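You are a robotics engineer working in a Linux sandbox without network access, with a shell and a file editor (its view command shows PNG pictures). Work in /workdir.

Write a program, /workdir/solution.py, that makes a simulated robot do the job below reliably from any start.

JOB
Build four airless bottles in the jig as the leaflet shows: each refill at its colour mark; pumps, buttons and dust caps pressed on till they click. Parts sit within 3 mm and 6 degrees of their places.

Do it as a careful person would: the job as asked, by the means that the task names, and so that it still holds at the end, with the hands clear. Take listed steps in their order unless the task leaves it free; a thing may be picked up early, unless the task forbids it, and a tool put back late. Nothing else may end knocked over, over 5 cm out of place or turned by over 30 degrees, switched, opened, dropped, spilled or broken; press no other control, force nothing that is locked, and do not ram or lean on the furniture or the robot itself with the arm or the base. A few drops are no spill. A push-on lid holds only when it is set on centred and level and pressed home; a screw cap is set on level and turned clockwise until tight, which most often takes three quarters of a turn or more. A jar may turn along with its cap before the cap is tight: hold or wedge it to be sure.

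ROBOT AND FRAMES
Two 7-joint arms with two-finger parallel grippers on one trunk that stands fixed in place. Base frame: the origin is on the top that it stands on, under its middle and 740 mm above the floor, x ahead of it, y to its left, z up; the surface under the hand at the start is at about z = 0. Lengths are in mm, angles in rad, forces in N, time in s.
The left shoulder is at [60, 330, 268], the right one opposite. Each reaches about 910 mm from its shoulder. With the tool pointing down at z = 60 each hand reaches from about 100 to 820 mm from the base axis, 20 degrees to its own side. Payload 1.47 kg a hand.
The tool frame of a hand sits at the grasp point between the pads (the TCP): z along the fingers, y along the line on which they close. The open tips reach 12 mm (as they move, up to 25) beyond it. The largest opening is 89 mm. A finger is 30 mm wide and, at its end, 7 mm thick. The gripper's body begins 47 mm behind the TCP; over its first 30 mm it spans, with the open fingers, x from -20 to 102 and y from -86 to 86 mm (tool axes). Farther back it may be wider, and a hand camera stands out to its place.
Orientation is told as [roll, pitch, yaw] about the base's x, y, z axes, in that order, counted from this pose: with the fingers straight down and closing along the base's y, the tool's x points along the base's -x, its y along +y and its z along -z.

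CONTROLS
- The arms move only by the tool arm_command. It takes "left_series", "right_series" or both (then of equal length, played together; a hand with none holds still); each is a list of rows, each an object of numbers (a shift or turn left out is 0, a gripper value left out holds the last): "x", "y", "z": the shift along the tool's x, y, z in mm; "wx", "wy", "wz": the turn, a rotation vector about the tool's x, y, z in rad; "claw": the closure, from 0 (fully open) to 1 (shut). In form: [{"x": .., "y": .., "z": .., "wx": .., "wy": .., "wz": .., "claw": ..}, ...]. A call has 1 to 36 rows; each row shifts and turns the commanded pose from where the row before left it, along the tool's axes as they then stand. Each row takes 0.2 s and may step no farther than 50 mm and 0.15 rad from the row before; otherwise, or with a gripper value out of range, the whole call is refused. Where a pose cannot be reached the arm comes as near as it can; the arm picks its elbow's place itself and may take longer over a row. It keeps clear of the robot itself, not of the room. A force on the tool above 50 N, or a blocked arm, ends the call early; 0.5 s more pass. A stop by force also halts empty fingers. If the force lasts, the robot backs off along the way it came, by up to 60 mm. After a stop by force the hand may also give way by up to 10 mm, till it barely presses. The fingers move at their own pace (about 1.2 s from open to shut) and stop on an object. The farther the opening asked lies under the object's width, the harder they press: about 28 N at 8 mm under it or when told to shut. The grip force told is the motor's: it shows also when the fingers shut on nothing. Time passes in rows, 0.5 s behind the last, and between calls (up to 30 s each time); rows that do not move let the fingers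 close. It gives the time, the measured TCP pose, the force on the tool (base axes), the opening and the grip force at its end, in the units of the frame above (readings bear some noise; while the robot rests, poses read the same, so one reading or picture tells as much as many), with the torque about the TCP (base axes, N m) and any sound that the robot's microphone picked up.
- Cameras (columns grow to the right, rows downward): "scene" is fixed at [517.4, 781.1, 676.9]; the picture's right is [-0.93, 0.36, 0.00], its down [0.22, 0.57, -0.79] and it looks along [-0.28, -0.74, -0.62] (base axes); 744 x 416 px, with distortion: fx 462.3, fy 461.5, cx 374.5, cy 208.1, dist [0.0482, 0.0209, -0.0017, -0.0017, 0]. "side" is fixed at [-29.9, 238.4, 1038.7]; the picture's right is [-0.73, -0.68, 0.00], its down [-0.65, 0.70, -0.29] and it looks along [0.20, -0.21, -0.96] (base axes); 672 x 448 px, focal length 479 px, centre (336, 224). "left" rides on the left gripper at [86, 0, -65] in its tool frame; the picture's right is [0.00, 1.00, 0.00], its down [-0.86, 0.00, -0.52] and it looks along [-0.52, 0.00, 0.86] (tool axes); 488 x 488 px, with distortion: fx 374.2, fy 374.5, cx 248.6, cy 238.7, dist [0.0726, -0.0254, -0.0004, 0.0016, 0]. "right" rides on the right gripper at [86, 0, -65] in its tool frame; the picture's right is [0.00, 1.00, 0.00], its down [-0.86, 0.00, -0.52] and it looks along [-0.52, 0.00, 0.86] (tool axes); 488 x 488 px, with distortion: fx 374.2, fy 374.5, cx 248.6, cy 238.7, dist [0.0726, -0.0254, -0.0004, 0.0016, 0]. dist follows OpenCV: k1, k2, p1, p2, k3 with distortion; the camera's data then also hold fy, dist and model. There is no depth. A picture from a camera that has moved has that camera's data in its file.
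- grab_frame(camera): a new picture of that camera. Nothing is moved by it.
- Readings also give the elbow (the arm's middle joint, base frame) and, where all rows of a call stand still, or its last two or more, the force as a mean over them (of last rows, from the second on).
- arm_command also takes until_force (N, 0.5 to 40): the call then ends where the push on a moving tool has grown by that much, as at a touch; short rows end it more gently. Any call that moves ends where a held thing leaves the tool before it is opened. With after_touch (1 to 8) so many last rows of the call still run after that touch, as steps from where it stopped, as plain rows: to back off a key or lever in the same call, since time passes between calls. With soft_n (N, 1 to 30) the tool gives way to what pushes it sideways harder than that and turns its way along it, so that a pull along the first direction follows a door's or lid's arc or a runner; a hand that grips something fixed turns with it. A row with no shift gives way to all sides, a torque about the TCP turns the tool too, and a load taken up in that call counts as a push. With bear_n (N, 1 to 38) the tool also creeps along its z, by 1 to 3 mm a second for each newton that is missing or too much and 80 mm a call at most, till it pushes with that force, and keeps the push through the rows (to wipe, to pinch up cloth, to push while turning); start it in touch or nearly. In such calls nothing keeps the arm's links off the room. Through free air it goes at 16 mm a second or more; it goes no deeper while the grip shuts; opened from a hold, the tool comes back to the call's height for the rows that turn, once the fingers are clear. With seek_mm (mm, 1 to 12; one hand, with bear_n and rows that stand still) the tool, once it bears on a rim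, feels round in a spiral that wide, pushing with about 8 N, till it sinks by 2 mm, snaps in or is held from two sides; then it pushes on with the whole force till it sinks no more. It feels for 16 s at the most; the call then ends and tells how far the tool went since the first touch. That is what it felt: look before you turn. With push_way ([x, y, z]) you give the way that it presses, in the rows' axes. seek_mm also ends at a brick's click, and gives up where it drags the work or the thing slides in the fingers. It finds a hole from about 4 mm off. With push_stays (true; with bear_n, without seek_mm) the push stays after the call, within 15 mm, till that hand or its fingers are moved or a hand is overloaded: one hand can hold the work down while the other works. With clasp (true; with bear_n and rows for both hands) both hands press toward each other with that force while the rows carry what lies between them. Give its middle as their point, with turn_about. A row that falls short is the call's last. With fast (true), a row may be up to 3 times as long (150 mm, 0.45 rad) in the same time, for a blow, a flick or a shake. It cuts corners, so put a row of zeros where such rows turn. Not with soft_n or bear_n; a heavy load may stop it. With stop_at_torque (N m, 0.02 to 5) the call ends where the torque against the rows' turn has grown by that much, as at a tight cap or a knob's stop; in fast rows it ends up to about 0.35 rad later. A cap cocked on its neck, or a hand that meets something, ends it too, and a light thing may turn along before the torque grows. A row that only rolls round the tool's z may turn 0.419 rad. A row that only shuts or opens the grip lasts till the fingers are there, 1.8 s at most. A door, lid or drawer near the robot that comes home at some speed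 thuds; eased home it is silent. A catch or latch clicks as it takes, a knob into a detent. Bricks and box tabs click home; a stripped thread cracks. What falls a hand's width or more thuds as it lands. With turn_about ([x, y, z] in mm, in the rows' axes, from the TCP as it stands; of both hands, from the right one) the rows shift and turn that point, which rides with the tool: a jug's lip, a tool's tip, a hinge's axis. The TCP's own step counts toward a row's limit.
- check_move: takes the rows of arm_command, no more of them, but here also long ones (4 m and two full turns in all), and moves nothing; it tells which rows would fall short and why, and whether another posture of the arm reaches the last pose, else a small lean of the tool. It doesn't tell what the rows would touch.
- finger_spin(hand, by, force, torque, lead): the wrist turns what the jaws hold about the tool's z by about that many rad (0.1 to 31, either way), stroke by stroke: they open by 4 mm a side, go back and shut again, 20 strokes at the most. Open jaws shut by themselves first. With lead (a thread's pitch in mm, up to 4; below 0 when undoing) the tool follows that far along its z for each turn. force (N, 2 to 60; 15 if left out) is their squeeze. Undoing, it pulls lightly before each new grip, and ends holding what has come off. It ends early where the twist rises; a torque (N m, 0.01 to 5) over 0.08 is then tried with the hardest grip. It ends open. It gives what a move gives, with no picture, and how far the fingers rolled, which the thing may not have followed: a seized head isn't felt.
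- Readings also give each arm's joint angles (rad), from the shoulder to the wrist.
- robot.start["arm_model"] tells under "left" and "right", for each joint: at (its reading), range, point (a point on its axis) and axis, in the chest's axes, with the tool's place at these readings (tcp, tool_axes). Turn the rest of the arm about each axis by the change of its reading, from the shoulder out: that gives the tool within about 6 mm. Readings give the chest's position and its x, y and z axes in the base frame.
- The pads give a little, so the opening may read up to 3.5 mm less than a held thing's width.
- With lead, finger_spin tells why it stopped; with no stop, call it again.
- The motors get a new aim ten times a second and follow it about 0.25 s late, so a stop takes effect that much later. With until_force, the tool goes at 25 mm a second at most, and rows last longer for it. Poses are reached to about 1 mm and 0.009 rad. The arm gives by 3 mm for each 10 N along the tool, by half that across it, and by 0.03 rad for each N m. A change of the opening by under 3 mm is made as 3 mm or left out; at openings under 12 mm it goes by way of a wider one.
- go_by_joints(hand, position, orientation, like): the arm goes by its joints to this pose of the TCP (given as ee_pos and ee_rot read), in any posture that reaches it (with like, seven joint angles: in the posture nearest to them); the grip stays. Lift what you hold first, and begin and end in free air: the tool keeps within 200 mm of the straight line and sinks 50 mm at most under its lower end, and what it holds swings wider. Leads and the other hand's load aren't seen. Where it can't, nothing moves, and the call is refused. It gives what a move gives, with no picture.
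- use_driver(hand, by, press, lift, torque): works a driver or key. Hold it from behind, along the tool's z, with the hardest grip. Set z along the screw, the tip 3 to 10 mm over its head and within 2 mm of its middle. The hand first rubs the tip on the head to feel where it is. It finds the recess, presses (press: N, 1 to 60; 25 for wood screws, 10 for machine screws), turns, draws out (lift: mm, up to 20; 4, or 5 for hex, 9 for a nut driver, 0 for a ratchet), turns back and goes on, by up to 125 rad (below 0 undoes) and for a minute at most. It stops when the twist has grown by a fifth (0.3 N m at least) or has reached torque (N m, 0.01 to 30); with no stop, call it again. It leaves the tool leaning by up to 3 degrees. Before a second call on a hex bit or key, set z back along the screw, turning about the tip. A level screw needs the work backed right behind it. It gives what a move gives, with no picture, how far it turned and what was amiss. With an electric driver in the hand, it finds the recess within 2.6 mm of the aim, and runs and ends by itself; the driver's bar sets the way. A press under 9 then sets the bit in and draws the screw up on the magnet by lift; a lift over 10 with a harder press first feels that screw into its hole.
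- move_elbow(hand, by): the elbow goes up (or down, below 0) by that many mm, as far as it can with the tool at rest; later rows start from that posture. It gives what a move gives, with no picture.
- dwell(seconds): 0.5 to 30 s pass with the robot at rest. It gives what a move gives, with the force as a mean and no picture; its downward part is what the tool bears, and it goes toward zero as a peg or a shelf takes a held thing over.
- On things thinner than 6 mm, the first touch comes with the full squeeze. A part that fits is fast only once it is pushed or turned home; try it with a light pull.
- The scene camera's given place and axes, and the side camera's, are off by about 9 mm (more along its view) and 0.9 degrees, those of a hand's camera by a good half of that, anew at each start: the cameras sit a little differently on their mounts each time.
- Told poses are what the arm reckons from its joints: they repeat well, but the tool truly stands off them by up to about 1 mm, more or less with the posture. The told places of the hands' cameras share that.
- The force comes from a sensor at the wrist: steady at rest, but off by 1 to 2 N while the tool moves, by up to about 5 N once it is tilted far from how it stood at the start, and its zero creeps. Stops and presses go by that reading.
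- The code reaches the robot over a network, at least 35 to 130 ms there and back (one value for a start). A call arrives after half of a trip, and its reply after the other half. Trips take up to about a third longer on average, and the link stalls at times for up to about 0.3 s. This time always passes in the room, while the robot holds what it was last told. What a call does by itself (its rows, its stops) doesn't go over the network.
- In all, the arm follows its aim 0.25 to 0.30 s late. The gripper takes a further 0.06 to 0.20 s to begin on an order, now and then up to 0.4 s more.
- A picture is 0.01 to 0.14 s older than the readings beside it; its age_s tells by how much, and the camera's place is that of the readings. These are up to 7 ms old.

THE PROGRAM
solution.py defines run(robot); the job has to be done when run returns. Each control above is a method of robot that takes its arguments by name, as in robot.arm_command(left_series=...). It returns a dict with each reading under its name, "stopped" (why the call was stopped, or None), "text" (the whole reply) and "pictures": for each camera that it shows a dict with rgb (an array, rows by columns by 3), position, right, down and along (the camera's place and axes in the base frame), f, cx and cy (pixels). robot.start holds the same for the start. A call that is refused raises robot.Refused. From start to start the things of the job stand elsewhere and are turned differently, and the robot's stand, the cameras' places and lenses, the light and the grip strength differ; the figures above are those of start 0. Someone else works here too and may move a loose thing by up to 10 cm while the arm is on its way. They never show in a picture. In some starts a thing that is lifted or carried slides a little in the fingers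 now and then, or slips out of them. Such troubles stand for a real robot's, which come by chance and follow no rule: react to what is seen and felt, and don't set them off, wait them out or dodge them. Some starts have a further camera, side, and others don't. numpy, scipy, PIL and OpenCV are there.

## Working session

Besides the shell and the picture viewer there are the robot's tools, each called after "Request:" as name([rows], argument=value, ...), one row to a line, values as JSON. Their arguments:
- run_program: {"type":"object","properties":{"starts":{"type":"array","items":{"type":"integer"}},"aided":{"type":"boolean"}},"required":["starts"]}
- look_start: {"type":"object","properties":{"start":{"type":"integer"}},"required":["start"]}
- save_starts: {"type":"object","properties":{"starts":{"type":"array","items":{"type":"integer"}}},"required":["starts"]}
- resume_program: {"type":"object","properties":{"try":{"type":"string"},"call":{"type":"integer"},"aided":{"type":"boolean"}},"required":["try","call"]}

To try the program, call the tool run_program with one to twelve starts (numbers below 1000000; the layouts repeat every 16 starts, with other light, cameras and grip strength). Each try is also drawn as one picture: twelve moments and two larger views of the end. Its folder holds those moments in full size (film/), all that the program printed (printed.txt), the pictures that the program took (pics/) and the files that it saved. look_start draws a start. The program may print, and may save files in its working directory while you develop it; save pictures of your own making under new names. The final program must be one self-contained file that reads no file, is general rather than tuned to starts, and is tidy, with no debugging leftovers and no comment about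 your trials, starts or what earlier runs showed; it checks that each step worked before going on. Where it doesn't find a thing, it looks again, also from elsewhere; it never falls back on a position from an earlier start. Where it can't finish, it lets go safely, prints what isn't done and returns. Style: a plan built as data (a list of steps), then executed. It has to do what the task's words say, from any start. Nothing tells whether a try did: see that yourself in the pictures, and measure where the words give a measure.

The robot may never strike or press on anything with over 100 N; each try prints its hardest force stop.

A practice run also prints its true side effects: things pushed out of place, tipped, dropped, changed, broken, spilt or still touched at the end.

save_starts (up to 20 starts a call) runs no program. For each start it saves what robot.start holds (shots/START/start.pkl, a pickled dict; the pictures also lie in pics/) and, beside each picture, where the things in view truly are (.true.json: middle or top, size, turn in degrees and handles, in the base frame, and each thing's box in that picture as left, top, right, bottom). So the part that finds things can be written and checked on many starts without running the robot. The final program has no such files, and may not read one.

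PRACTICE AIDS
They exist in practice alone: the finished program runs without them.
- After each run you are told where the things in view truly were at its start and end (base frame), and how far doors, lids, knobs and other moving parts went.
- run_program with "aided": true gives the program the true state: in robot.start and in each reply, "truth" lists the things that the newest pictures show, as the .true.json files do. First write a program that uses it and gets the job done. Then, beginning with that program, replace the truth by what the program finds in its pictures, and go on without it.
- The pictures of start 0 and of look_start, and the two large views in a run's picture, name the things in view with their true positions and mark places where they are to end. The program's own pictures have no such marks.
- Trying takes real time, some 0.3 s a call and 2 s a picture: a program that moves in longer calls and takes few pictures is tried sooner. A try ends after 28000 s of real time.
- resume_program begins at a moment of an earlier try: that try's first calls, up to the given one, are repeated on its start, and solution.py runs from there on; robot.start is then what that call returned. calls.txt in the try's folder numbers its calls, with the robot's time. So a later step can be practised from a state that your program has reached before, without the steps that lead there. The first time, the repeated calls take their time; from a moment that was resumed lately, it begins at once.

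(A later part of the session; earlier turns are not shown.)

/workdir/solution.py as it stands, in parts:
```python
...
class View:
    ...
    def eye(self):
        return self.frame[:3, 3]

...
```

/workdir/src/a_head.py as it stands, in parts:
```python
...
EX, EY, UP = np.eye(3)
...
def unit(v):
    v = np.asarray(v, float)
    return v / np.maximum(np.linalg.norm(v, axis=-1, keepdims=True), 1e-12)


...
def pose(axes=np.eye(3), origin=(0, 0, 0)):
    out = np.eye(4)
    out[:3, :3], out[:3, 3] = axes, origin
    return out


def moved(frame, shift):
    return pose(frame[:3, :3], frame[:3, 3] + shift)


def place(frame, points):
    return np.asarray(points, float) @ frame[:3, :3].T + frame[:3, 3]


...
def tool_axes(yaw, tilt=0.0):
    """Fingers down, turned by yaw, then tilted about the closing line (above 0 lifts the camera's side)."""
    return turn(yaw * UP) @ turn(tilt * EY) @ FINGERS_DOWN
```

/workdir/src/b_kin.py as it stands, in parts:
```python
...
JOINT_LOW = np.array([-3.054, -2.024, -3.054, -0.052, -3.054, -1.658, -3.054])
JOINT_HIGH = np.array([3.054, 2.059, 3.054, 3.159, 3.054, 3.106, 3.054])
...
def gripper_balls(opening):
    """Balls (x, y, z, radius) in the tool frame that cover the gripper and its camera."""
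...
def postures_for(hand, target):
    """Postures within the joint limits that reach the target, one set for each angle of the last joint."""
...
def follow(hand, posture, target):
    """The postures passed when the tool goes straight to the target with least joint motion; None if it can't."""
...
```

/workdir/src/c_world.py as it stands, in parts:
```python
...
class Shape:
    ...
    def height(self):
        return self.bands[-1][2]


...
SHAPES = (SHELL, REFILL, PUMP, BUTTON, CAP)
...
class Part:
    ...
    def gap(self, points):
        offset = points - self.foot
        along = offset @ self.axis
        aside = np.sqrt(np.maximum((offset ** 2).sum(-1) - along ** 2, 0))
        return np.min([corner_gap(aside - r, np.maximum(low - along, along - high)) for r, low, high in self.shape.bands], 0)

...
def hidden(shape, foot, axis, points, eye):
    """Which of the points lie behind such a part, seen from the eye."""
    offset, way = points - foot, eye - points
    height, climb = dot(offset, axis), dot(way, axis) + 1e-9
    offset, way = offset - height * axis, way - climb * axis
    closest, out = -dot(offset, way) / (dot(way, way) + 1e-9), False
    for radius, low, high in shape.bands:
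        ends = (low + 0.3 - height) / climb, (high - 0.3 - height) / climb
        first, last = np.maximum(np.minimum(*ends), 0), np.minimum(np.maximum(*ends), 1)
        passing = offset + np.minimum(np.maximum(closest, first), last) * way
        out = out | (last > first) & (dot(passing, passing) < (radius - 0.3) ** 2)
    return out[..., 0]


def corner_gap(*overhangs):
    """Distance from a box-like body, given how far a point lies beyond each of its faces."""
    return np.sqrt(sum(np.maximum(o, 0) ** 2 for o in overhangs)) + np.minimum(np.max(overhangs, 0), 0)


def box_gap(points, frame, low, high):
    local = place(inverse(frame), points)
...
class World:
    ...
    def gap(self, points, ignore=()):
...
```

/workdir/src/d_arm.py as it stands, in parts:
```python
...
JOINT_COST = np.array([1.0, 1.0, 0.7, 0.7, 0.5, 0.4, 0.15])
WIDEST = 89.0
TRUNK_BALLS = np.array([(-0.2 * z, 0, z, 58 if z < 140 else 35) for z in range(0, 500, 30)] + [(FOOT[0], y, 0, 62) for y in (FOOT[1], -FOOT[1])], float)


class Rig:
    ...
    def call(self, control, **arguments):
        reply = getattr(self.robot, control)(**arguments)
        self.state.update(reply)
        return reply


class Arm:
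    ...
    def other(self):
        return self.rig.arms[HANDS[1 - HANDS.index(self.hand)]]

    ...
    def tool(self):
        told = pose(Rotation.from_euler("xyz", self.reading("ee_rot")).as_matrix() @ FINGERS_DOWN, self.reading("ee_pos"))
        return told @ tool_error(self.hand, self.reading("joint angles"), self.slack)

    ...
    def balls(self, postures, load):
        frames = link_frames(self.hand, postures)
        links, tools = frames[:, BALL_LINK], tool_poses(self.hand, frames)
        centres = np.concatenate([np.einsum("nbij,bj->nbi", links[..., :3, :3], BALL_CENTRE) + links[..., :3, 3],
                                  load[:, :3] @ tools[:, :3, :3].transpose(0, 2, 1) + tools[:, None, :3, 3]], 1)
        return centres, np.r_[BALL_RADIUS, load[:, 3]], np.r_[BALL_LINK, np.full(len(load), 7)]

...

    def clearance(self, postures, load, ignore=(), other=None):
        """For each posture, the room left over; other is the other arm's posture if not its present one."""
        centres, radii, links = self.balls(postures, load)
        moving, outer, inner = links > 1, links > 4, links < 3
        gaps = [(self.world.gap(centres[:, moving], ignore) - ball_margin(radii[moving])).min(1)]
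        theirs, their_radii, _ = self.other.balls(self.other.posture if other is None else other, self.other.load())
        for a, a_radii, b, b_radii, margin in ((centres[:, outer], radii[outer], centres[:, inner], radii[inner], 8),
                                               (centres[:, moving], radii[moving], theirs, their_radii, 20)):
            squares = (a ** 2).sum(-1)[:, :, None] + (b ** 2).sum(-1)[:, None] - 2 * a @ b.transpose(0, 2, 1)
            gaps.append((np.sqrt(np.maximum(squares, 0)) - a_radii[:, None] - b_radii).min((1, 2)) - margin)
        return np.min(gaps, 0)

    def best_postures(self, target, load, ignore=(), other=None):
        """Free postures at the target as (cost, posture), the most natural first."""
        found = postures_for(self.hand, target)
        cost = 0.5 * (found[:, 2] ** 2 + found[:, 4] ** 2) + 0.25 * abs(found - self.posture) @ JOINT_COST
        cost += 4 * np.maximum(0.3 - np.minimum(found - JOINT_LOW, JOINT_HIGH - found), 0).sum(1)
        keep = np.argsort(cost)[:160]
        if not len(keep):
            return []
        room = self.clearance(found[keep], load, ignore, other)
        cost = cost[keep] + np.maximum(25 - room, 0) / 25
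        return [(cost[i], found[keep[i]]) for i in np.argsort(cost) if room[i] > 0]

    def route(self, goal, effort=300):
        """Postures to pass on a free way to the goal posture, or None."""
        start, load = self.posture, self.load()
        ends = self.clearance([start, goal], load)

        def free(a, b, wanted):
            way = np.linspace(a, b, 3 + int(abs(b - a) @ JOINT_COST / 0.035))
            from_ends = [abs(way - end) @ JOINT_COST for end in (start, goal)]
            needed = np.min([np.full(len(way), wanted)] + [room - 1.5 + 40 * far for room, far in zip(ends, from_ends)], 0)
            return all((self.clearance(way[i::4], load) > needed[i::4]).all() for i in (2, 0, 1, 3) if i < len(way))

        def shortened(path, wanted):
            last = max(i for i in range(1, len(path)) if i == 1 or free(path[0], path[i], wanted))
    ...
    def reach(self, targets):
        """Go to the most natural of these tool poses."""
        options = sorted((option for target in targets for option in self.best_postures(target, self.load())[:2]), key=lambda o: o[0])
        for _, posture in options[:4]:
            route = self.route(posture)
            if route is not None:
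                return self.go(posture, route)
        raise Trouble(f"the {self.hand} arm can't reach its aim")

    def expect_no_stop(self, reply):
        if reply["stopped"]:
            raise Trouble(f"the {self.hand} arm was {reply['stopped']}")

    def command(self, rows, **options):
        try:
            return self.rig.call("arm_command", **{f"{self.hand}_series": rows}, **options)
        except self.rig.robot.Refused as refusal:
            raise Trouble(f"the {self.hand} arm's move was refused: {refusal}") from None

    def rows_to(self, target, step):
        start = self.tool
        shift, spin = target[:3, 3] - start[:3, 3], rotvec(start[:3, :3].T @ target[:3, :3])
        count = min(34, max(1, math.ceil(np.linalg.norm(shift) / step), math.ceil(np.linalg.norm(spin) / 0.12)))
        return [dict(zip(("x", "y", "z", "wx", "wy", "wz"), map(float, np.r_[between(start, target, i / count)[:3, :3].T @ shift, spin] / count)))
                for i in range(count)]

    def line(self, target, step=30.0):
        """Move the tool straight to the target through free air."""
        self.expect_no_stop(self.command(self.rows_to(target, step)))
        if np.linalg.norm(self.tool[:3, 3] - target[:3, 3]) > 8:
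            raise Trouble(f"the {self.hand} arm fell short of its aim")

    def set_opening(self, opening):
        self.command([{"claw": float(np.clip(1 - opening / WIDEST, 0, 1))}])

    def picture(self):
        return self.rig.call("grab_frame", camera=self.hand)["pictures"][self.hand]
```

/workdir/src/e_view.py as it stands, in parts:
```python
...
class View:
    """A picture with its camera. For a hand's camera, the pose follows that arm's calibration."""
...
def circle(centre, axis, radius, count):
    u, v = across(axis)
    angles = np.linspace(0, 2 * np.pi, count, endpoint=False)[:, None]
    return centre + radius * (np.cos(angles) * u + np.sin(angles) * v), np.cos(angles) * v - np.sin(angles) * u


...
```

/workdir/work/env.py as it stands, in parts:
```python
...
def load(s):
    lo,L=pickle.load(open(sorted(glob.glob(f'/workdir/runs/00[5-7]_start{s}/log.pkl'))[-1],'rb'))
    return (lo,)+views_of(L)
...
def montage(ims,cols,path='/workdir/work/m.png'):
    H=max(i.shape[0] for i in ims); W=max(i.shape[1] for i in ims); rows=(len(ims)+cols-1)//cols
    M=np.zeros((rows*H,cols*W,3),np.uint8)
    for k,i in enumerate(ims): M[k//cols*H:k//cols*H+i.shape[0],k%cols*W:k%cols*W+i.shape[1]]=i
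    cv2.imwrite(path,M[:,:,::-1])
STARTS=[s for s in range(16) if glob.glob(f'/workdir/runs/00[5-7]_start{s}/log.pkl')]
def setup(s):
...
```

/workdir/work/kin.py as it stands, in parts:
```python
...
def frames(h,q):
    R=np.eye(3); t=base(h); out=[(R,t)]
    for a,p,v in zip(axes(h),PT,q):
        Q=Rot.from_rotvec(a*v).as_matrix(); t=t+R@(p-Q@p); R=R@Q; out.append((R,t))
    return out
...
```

View /workdir/start0/pics/000_scene.png

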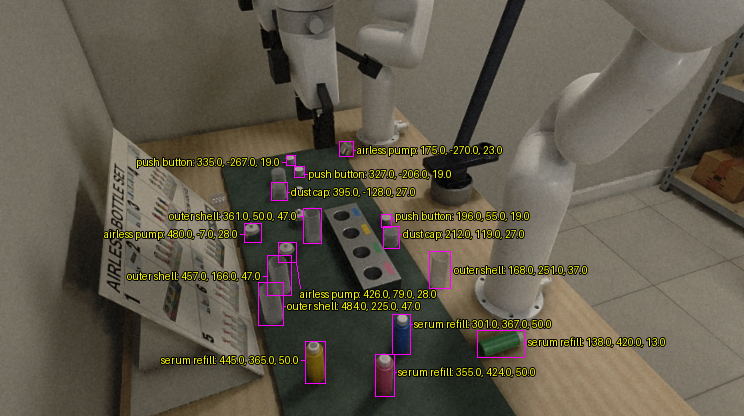

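```bash
cd /workdir && cat > work/t_range.py <<'EOF'
exec(open('/workdir/work/env.py').read())
A=[]
for s in STARTS:
    d,m,order=pickle.load(open(f'work/cache{s}.pkl','rb')); J=d[2][:3,3]
    P=pickle.load(open(f'work/parts{s}.pkl','rb'))
    C=np.array([p[1]+p[2]*SHAPES[p[0]].height/2 for p in P]); R=C-J
    D=np.linalg.norm(C[:,None,:2]-C[:,:2],axis=-1)+1e3*np.eye(len(C))
    print(s,J[:2].round(),'rel x',R[:,0].min().round(),R[:,0].max().round(),'rel y',R[:,1].min().round(),R[:,1].max().round(),'abs x',C[:,0].min().round(),C[:,0].max().round(),'abs y',C[:,1].min().round(),C[:,1].max().round(),'r',np.hypot(*C[:,:2].T).min().round(),np.hypot(*C[:,:2].T).max().round(),'mind',np.sort(D.min(1))[:6:2].round())
    A+=[(s,p[0],*c,p[2][2],*J[:2]) for p,c in zip(P,C)]
A=np.array(A)
im=np.full((750,1300,3),255,np.uint8)
cols=[(0,0,0),(255,0,0),(0,160,0),(0,0,255),(200,0,200)]
for a in A:
    cv2.circle(im,(int(650-a[3]),int(700-a[2])),5 if a[5]>.99 else 10,cols[int(a[1])],-1 if a[5]>.99 else 2)
for y in(-330,330): cv2.circle(im,(650-y,640),62,(0,0,0),1)
cv2.circle(im,(650,700),50,(0,0,0),1)
cv2.imwrite('work/m.png',im[:,:,::-1])
EOF
python3 work/t_range.py
```

```text
0 [290. 120.] rel x -152.0 239.0 rel y -389.0 304.0 abs x 138.0 529.0 abs y -270.0 424.0 r 204.0 575.0 mind [45. 58. 61.]
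1 [289. -80.] rel x -125.0 205.0 rel y -392.0 320.0 abs x 164.0 494.0 abs y -472.0 240.0 r 210.0 679.0 mind [53. 56. 56.]
2 [289.  20.] rel x -127.0 211.0 rel y -416.0 362.0 abs x 162.0 500.0 abs y -396.0 382.0 r 179.0 613.0 mind [45. 60. 66.]
3 [289. 120.] rel x -131.0 201.0 rel y -394.0 287.0 abs x 158.0 490.0 abs y -274.0 406.0 r 198.0 615.0 mind [55. 58. 65.]
4 [290. 120.] rel x -83.0 237.0 rel y -419.0 320.0 abs x 208.0 528.0 abs y -299.0 440.0 r 217.0 634.0 mind [54. 59. 70.]
5 [290. 119.] rel x -125.0 265.0 rel y -423.0 351.0 abs x 165.0 555.0 abs y -304.0 470.0 r 197.0 661.0 mind [47. 59. 68.]
6 [290. -80.] rel x -119.0 279.0 rel y -415.0 322.0 abs x 171.0 569.0 abs y -496.0 242.0 r 259.0 687.0 mind [52. 61. 69.]
7 [290.  21.] rel x -124.0 241.0 rel y -415.0 305.0 abs x 166.0 532.0 abs y -394.0 326.0 r 178.0 615.0 mind [52. 60. 62.]
8 [240.  71.] rel x -118.0 210.0 rel y -396.0 351.0 abs x 122.0 450.0 abs y -325.0 421.0 r 176.0 548.0 mind [45. 60. 69.]
9 [289. 120.] rel x -123.0 215.0 rel y -418.0 323.0 abs x 166.0 504.0 abs y -299.0 443.0 r 197.0 608.0 mind [51. 61. 62.]
10 [290.  20.] rel x -116.0 194.0 rel y -400.0 313.0 abs x 173.0 484.0 abs y -380.0 332.0 r 211.0 574.0 mind [48. 49. 58.]
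11 [290.  20.] rel x -128.0 241.0 rel y -421.0 320.0 abs x 162.0 531.0 abs y -400.0 340.0 r 173.0 605.0 mind [55. 57. 62.]
12 [290.  20.] rel x -128.0 207.0 rel y -426.0 320.0 abs x 162.0 496.0 abs y -406.0 340.0 r 228.0 626.0 mind [54. 58. 67.]
13 [239. 170.] rel x -143.0 256.0 rel y -402.0 279.0 abs x 96.0 495.0 abs y -232.0 448.0 r 124.0 627.0 mind [56. 68. 75.]
15 [240. -30.] rel x -132.0 217.0 rel y -418.0 322.0 abs x 108.0 457.0 abs y -448.0 292.0 r 119.0 609.0 mind [55. 60. 61.]
```

View /workdir/work/m.png

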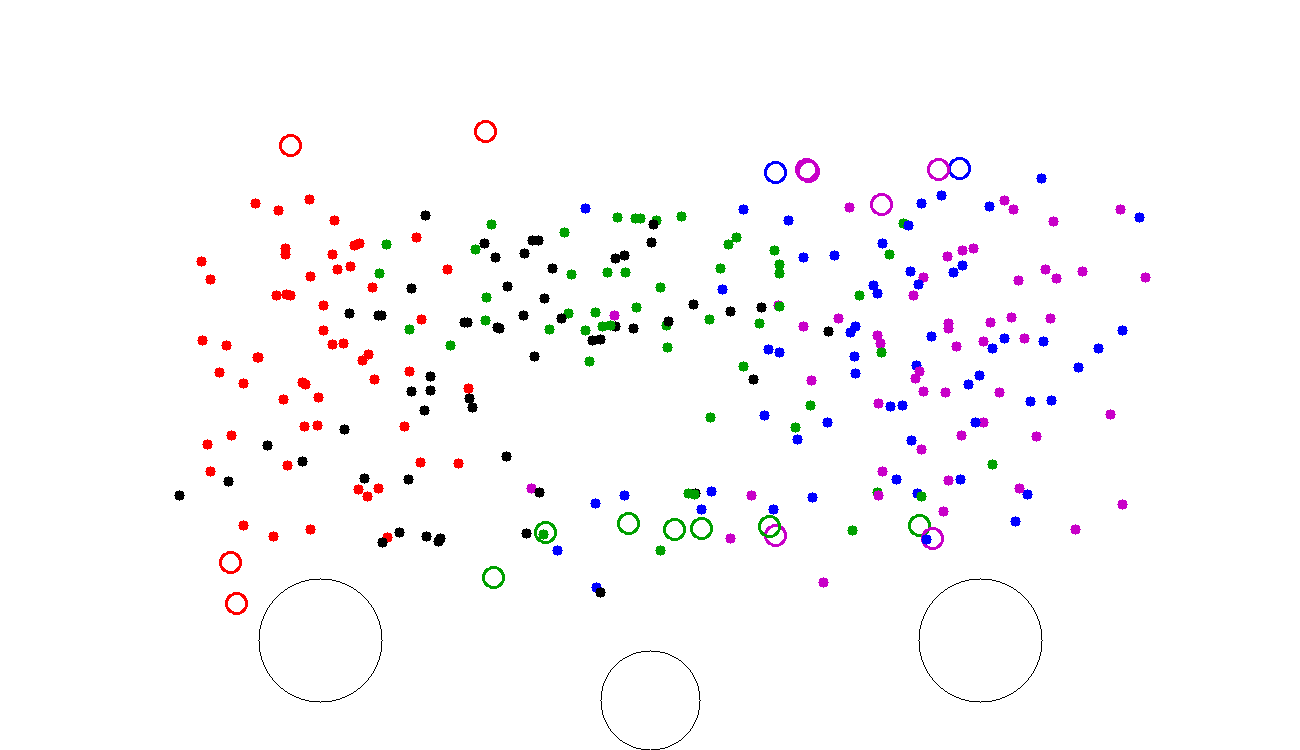

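```bash
cd /workdir
ls runs/012_start4 runs/012_start4/pics | head -30; cat runs/012_start4/calls.txt | head -12 | cut -c1-200; cat runs/012_start4/out.txt | cut -c1-170 | head -50; df -h /workdir | tail -1
cat > /tmp/t.py <<'EOF'
exec(open('/workdir/work/env.py').read())
W,arms,V=setup(4); a=arms['left']; 
for x in arms.values(): x.world=W
W.loose=[Part(SHAPES[p[0]],*p[1:]) for p in pickle.load(open('work/parts4.pkl','rb'))]
T=pose(tool_axes(1.0),[350,300,100]); load=gripper_balls(50)
t=time.time(); f=postures_for('left',T); print(len(f),time.time()-t)
t=time.time(); b=a.best_postures(T,load); print(len(b),time.time()-t)
t=time.time(); p=follow('left',b[0][1],moved(T,100*UP)); print(len(p),time.time()-t)
t=time.time(); c=a.clearance(p,load); print(time.time()-t)
EOF
OMP_NUM_THREADS=1 python3 /tmp/t.py
```

```text
runs/012_start4:
calls.txt
film
film.png
log.pkl
out.txt
pics
printed.txt
solution.py

runs/012_start4/pics:
000_left.json
000_left.png
000_right.json
000_right.png
000_scene.json
000_scene.png
000_side.json
000_side.png
005_right.json
005_right.png
010_right.json
010_right.png
014_right.json
014_right.png
016_right.json
016_right.png
022_left.json
022_left.png
025_left.json
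1 2.4 s go_by_joints
2 3.8 s go_by_joints
3 5.3 s go_by_joints
4 5.5 s grab_frame
5 8.2 s go_by_joints
6 11.0 s go_by_joints
7 13.7 s go_by_joints
8 13.8 s grab_frame
9 15.8 s go_by_joints
10 17.7 s go_by_joints
11 17.8 s grab_frame
12 19.8 s go_by_joints
[[  1.   -0.    0.  289.9]
 [  0.    1.    0.  120.3]
 [  0.    0.    1.   36.2]
 [  0.    0.    0.    1. ]] ['blue', 'yellow', 'green', 'pink']
grip tcp [384.4 272.5  86.7] tip 62.0 F [ 0.1 -0.3  0.2] w 31.9 stop  [] T [4. 2. 0.]
shell touch tcp [289.7 213.  112.6] tip 87.9 F [-0.5  0.6  0.3] w 31.9 stop stopped in row 8 (left hand): the force on the too [] T [ 1.  2. -1.]
open tcp [289.8 212.9 112.6] tip 89.2 F [0.  0.1 0.1] w 48.3 stop  [] T [-1.  0.  0.]
[('outer shell', [290.0, 214.0, 53.0], 0, [16.0, 90.0])]
grip tcp [342.9 392.5  93.1] tip 68.3 F [0.1 0.1 0.1] w 25.6 stop  [] T [-1.  2.  0.]
refill touch tcp [289.9 213.1 115.5] tip 90.7 F [0.  0.1 0.1] w 25.6 stop  [] T [0. 0. 0.]
open tcp [289.9 213.2 115.2] tip 91.2 F [0.  0.  0.5] w 41.6 stop  [] T [-1.  0.  0.]
[('outer shell', [290.0, 214.0, 53.0], 0, [16.0, 90.0]), ('serum refill', [290.0, 213.0, 60.0], 0, [20.0, 100.0])]
grip tcp [380.6 164.2  39.7] tip 15.0 F [0.1 0.3 0.6] w 32.8 stop  [] T [-1. -1.  0.]
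pump touch tcp [290.7 212.7 120.7] tip 96.0 F [-0.3  0.3  0.9] w 32.8 stop stopped in row 13 (left hand): the force on the to [] T [-2.  1. -1.]
pump step tcp [290.2 213.2 120.8] tip 96.1 F [ 0.4 -0.3  2.8] w 32.8 stop  [] T [-3.  1.  0.]
pump step tcp [290.6 212.9 120.7] tip 96.0 F [-0.4  0.3  4.9] w 32.8 stop  [] T [-3.  2. -1.]
pump step tcp [290.9 212.4 120.5] tip 95.8 F [-0.2  0.5  7. ] w 32.8 stop  [] T [ 5.  4. -1.]
pump step tcp [291.6 212.8 120.5] tip 95.8 F [-0.7  0.4  8.7] w 32.8 stop  [] T [-1.  9.  0.]
pump step tcp [291.7 212.  120.2] tip 95.5 F [-0.5  1.  10.6] w 32.8 stop  [] T [ 2. 11. -1.]
pump step tcp [291.4 212.8 119.4] tip 94.7 F [-2.1  0.8 11.7] w 32.8 stop  ['heard: snap'] T [ 1.  9. -1.]
pump step tcp [291.5 212.4 119.3] tip 94.6 F [-2.4  2.4 13.8] w 32.8 stop  [] T [14. 12.  0.]
pump step tcp [291.5 212.4 119.3] tip 94.6 F [-2.2  2.6 13.9] w 32.8 stop  [] T [12. 13. -1.]
pump step tcp [291.6 212.4 119.3] tip 94.6 F [-2.9  2.6 17.7] w 32.8 stop  [] T [17. 13.  0.]
pump step tcp [291.9 212.3 119.2] tip 94.5 F [-3.1  3.4 20. ] w 32.8 stop  [] T [17. 21.  0.]
pump step tcp [292.6 212.1 119.2] tip 94.5 F [-4.   4.  22.4] w 32.8 stop  [] T [20. 17. -2.]
pump step tcp [292.6 212.  119.2] tip 94.5 F [-4.3  3.7 22.3] w 32.8 stop  [] T [21. 14. -1.]
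pump step tcp [293.2 211.8 119.2] tip 94.5 F [-4.9  4.  26.7] w 32.8 stop  [] T [20. 16. -1.]
back tcp [289.7 213.3 123. ] tip 98.3 F [ 0.9 -0.1 -0.7] w 32.8 stop  [] T [-4. -4. -1.]
open tcp [289.8 213.3 123.1] tip 99.8 F [ 0.1 -0.2  0.2] w 48.7 stop  [] T [ 3.  2. -1.]
[('outer shell', [290.0, 213.0, 53.0], 0, [16.0, 90.0]), ('serum refill', [290.0, 213.0, 60.0], 0, [20.0, 100.0]), ('airless pump', [290.0, 213.0, 108.0], 0, [90.0, 126.0
grip tcp [ 284.1 -115.1   40.4] tip 15.5 F [ 0.2 -0.3  0.4] w 22.9 stop  [] T [ 3.  3. -1.]
button touch tcp [290.1 211.8 150.4] tip 125.5 F [0.1 0.3 1.1] w 22.9 stop stopped in row 10 (left hand): the force on the to [] T [-1.  5. -1.]
button step tcp [289.5 212.6 150. ] tip 125.1 F [0.2 0.1 2.7] w 22.9 stop  [] T [2. 4. 0.]
button step tcp [289.9 212.4 149.9] tip 125.0 F [-0.3  0.5  4.8] w 22.9 stop  [] T [-2.  2. -1.]
button step tcp [290.4 211.8 150. ] tip 125.1 F [-0.6  0.6  7.1] w 22.9 stop  [] T [ 3.  6. -1.]
button step tcp [290.1 211.4 149.9] tip 125.0 F [-0.4  1.   8.3] w 22.9 stop  [] T [1. 4. 0.]
button step tcp [291.1 211.4 149.8] tip 124.9 F [-0.9  0.4 10.2] w 22.9 stop  [] T [ 2.  5. -1.]
button step tcp [291.1 211.5 149.8] tip 124.9 F [-0.9  0.5 10.1] w 22.9 stop  [] T [ 4.  6. -1.]
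button step tcp [290.8 211.3 149.7] tip 124.8 F [-0.7  1.  11.8] w 22.9 stop  [] T [-1.  6.  0.]
button step tcp [290.8 211.2 148.8] tip 123.9 F [-1.3  2.1 13.5] w 22.9 stop  ['heard: snap'] T [10. 10. -1.]
button step tcp [291.4 211.2 148.8] tip 123.9 F [-2.   2.6 16.7] w 22.9 stop  [] T [15. 15.  0.]
button step tcp [291.7 211.1 148.8] tip 123.9 F [-2.5  3.  19.2] w 22.9 stop  [] T [15. 20. -1.]
button step tcp [291.8 211.  148.8] tip 123.9 F [-2.4  3.  18.9] w 22.9 stop  [] T [14. 17.  0.]
button step tcp [292.1 211.1 148.8] tip 123.9 F [-3.   2.8 22.4] w 22.9 stop  [] T [17. 23. -1.]
button step tcp [293.1 210.9 148.9] tip 124.0 F [-3.6  3.  24.6] w 22.9 stop  [] T [22. 20.  0.]
button step tcp [293.2 210.5 148.9] tip 124.0 F [-3.   3.6 26. ] w 22.9 stop  [] T [24. 19. -1.]
back tcp [289.3 212.5 150.7] tip 125.8 F [ 0.2  0.1 -0.3] w 22.9 stop  [] T [-3.  2. -2.]
open tcp [289.3 212.5 151. ] tip 126.7 F [0.2 0.  0.1] w 38.9 stop  [] T [ 0.  4. -1.]
[('outer shell', [290.0, 214.0, 53.0], 0, [16.0, 90.0]), ('serum refill', [290.0, 214.0, 60.0], 0, [20.0, 100.0]), ('airless pump', [290.0, 214.0, 108.0], 0, [90.0, 126.0
grip tcp [ 363.  -227.7   50.7] tip 26.0 F [0.3 0.  0. ] w 32.3 stop  [] T [ 0.  6. -1.]
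/dev/vda        252G  2.0G   80G   3% /
206 0.0005919933319091797
0 0.03450751304626465Traceback (most recent call last):
  File "/tmp/t.py", line 8, in <module>
    t=time.time(); p=follow('left',b[0][1],moved(T,100*UP)); print(len(p),time.time()-t)
                                   ~^^^
IndexError: list index out of range
```

```bash
cd /workdir && python3 - <<'EOF'
import re
p='src/d_arm.py'; s=open(p).read()
s=s.replace('''WIDEST = 89.0
''','''WIDEST = 89.0
CRUISE = 95.0       # above the tallest loose part
''')
s=s.replace('''    def clearance(self, postures, load, ignore=(), other=None):
        """For each posture, the room left over; other is the other arm's posture if not its present one."""
        centres, radii, links = self.balls(postures, load)
        moving, outer, inner = links > 1, links > 4, links < 3
        gaps = [(self.world.gap(centres[:, moving], ignore) - ball_margin(radii[moving])).min(1)]
        theirs, their_radii, _ = self.other.balls(self.other.posture if other is None else other, self.other.load())
''','''    def clearance(self, postures, load, ignore=(), floor=-np.inf):
        """For each posture, the room left over to the things, to the robot itself and to a floor at that height."""
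        centres, radii, links = self.balls(postures, load)
        moving, outer, inner = links > 1, links > 4, links < 3
        gaps = [(self.world.gap(centres[:, moving], ignore) - ball_margin(radii[moving])).min(1),
                (centres[:, outer, 2] - radii[outer]).min(1) - floor]
        theirs, their_radii, _ = self.other.balls(self.other.posture, self.other.load())
''')
s=s.replace('''    def best_postures(self, target, load, ignore=(), other=None):
        """Free postures at the target as (cost, posture), the most natural first."""
        found = postures_for(self.hand, target)
        cost = 0.5 * (found[:, 2] ** 2 + found[:, 4] ** 2) + 0.25 * abs(found - self.posture) @ JOINT_COST
        cost += 4 * np.maximum(0.3 - np.minimum(found - JOINT_LOW, JOINT_HIGH - found), 0).sum(1)
        keep = np.argsort(cost)[:160]
        if not len(keep):
            return []
        room = self.clearance(found[keep], load, ignore, other)
        cost = cost[keep] + np.maximum(25 - room, 0) / 25
        return [(cost[i], found[keep[i]]) for i in np.argsort(cost) if room[i] > 0]
''','''    def best_postures(self, target, load, ignore=(), near=None):
        """Free postures at the target as (cost, posture), the most natural first; near is the posture to come from."""
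        found = postures_for(self.hand, target)
        cost = 0.5 * (found[:, 2] ** 2 + found[:, 4] ** 2) + 0.25 * abs(found - (self.posture if near is None else near)) @ JOINT_COST
        cost += 4 * np.maximum(0.3 - np.minimum(found - JOINT_LOW, JOINT_HIGH - found), 0).sum(1)
        for batch in np.split(np.argsort(cost), (24, 80, 200))[:3]:
            if len(batch):
                room = self.clearance(found[batch], np.empty((0, 4)), ignore)
                free = room > 0
                free[free] = self.clearance(found[batch[free]], load, ignore) > 0 if free.any() else False
                total = cost[batch] + np.maximum(25 - room, 0) / 25
                if free.any():
                    return [(total[i], found[batch[i]]) for i in np.argsort(total) if free[i]]
        return []

    def approach(self, target, way, load, ignore=(), near=None):
        """Cost and posture of the best start, shifted by way, for a straight and free move to the target; or None."""
        for cost, posture in self.best_postures(target, load, ignore, near)[:13:6]:
            path = follow(self.hand, posture, moved(target, way))
            if path is not None and self.clearance(path, load, ignore).min() > 0:
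                return cost, path[-1]
        return None
''')
s=s.replace('''        ends = self.clearance([start, goal], load)
''','''        ends = self.clearance([start, goal], load, floor=CRUISE - 18)
''')
s=s.replace('''(self.clearance(way[i::4], load) > needed[i::4])''','''(self.clearance(way[i::4], load, floor=CRUISE - 18) > needed[i::4])''')
s=s.replace('''        options = sorted((option for target in targets for option in self.best_postures(target, self.load())[:2]), key=lambda o: o[0])
''','''        load = self.load()
        targets = [target for target in targets if self.world.room_for(target, load) > 12 and (place(target, load[:, :3])[:, 2] - load[:, 3]).min() > CRUISE]
        options = sorted((option for target in targets for option in self.best_postures(target, load)[:2]), key=lambda o: o[0])
''')
s=s.replace('''    def set_opening(self, opening):''','''    def settle(self, target, tolerance):
        """Work off what the last move has left over, as far as the arm can."""
        for _ in range(4):
            if np.linalg.norm(self.tool[:3, 3] - target[:3, 3]) > tolerance:
                self.line(target)

    def feel_to(self, target, force=4.0, step=5.0):
        """Move straight toward the target till something is touched; tells how far short of it the tool stays."""
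        start = self.tool[:3, 3]
        reply = self.command(self.rows_to(target, step), until_force=force)
        if "left the tool" in (reply["stopped"] or ""):
            self.expect_no_stop(reply)
        return float((target[:3, 3] - self.tool[:3, 3]) @ unit(target[:3, 3] - start))

    def set_opening(self, opening):''')
s=s.replace('''    def picture(self):
        return self.rig.call("grab_frame", camera=self.hand)["pictures"][self.hand]
''','''    def view(self):
        return View(self.rig.call("grab_frame", camera=self.hand)["pictures"][self.hand], self)
''')
open(p,'w').write(s)
p='src/c_world.py'; s=open(p).read()
s=s.replace('''        return out


def ball_margin''','''        return out

    def room_for(self, frames, balls, ignore=()):
        """The room left over round these balls when they ride on each of the frames."""
        centres = balls[:, :3] @ np.swapaxes(frames[..., :3, :3], -1, -2) + frames[..., None, :3, 3]
        return (self.gap(centres, ignore) - ball_margin(balls[:, 3])).min(-1)


def ball_margin''')
open(p,'w').write(s)
EOF
python3 - <<'EOF'
exec(open('/workdir/work/env.py').read())
import pickle
print([k for k in pickle.load(open('/workdir/shots/3/start.pkl','rb'))['pictures']['scene'].keys()])
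ims=[]
for s in (1,8,13,14):
    p=pickle.load(open(f'/workdir/shots/{s}/start.pkl','rb'))['pictures']['scene']; ims.append(p['rgb']); print(p['position'],p['along'])
montage(ims,2)
EOF
```

```text
['position', 'right', 'down', 'along', 'f', 'cx', 'cy', 'fy', 'dist', 'model', 'age_s', 'rgb']
[266.1 647.7 728.3] [-0.1 -0.7 -0.7]
[489.1 821.2 641.7] [-0.36 -0.73 -0.57]
[ 486.6 1152.7  857.5] [-0.18 -0.78 -0.6 ]
[ 27.3 817.  644.9] [ 0.35 -0.75 -0.57]
```

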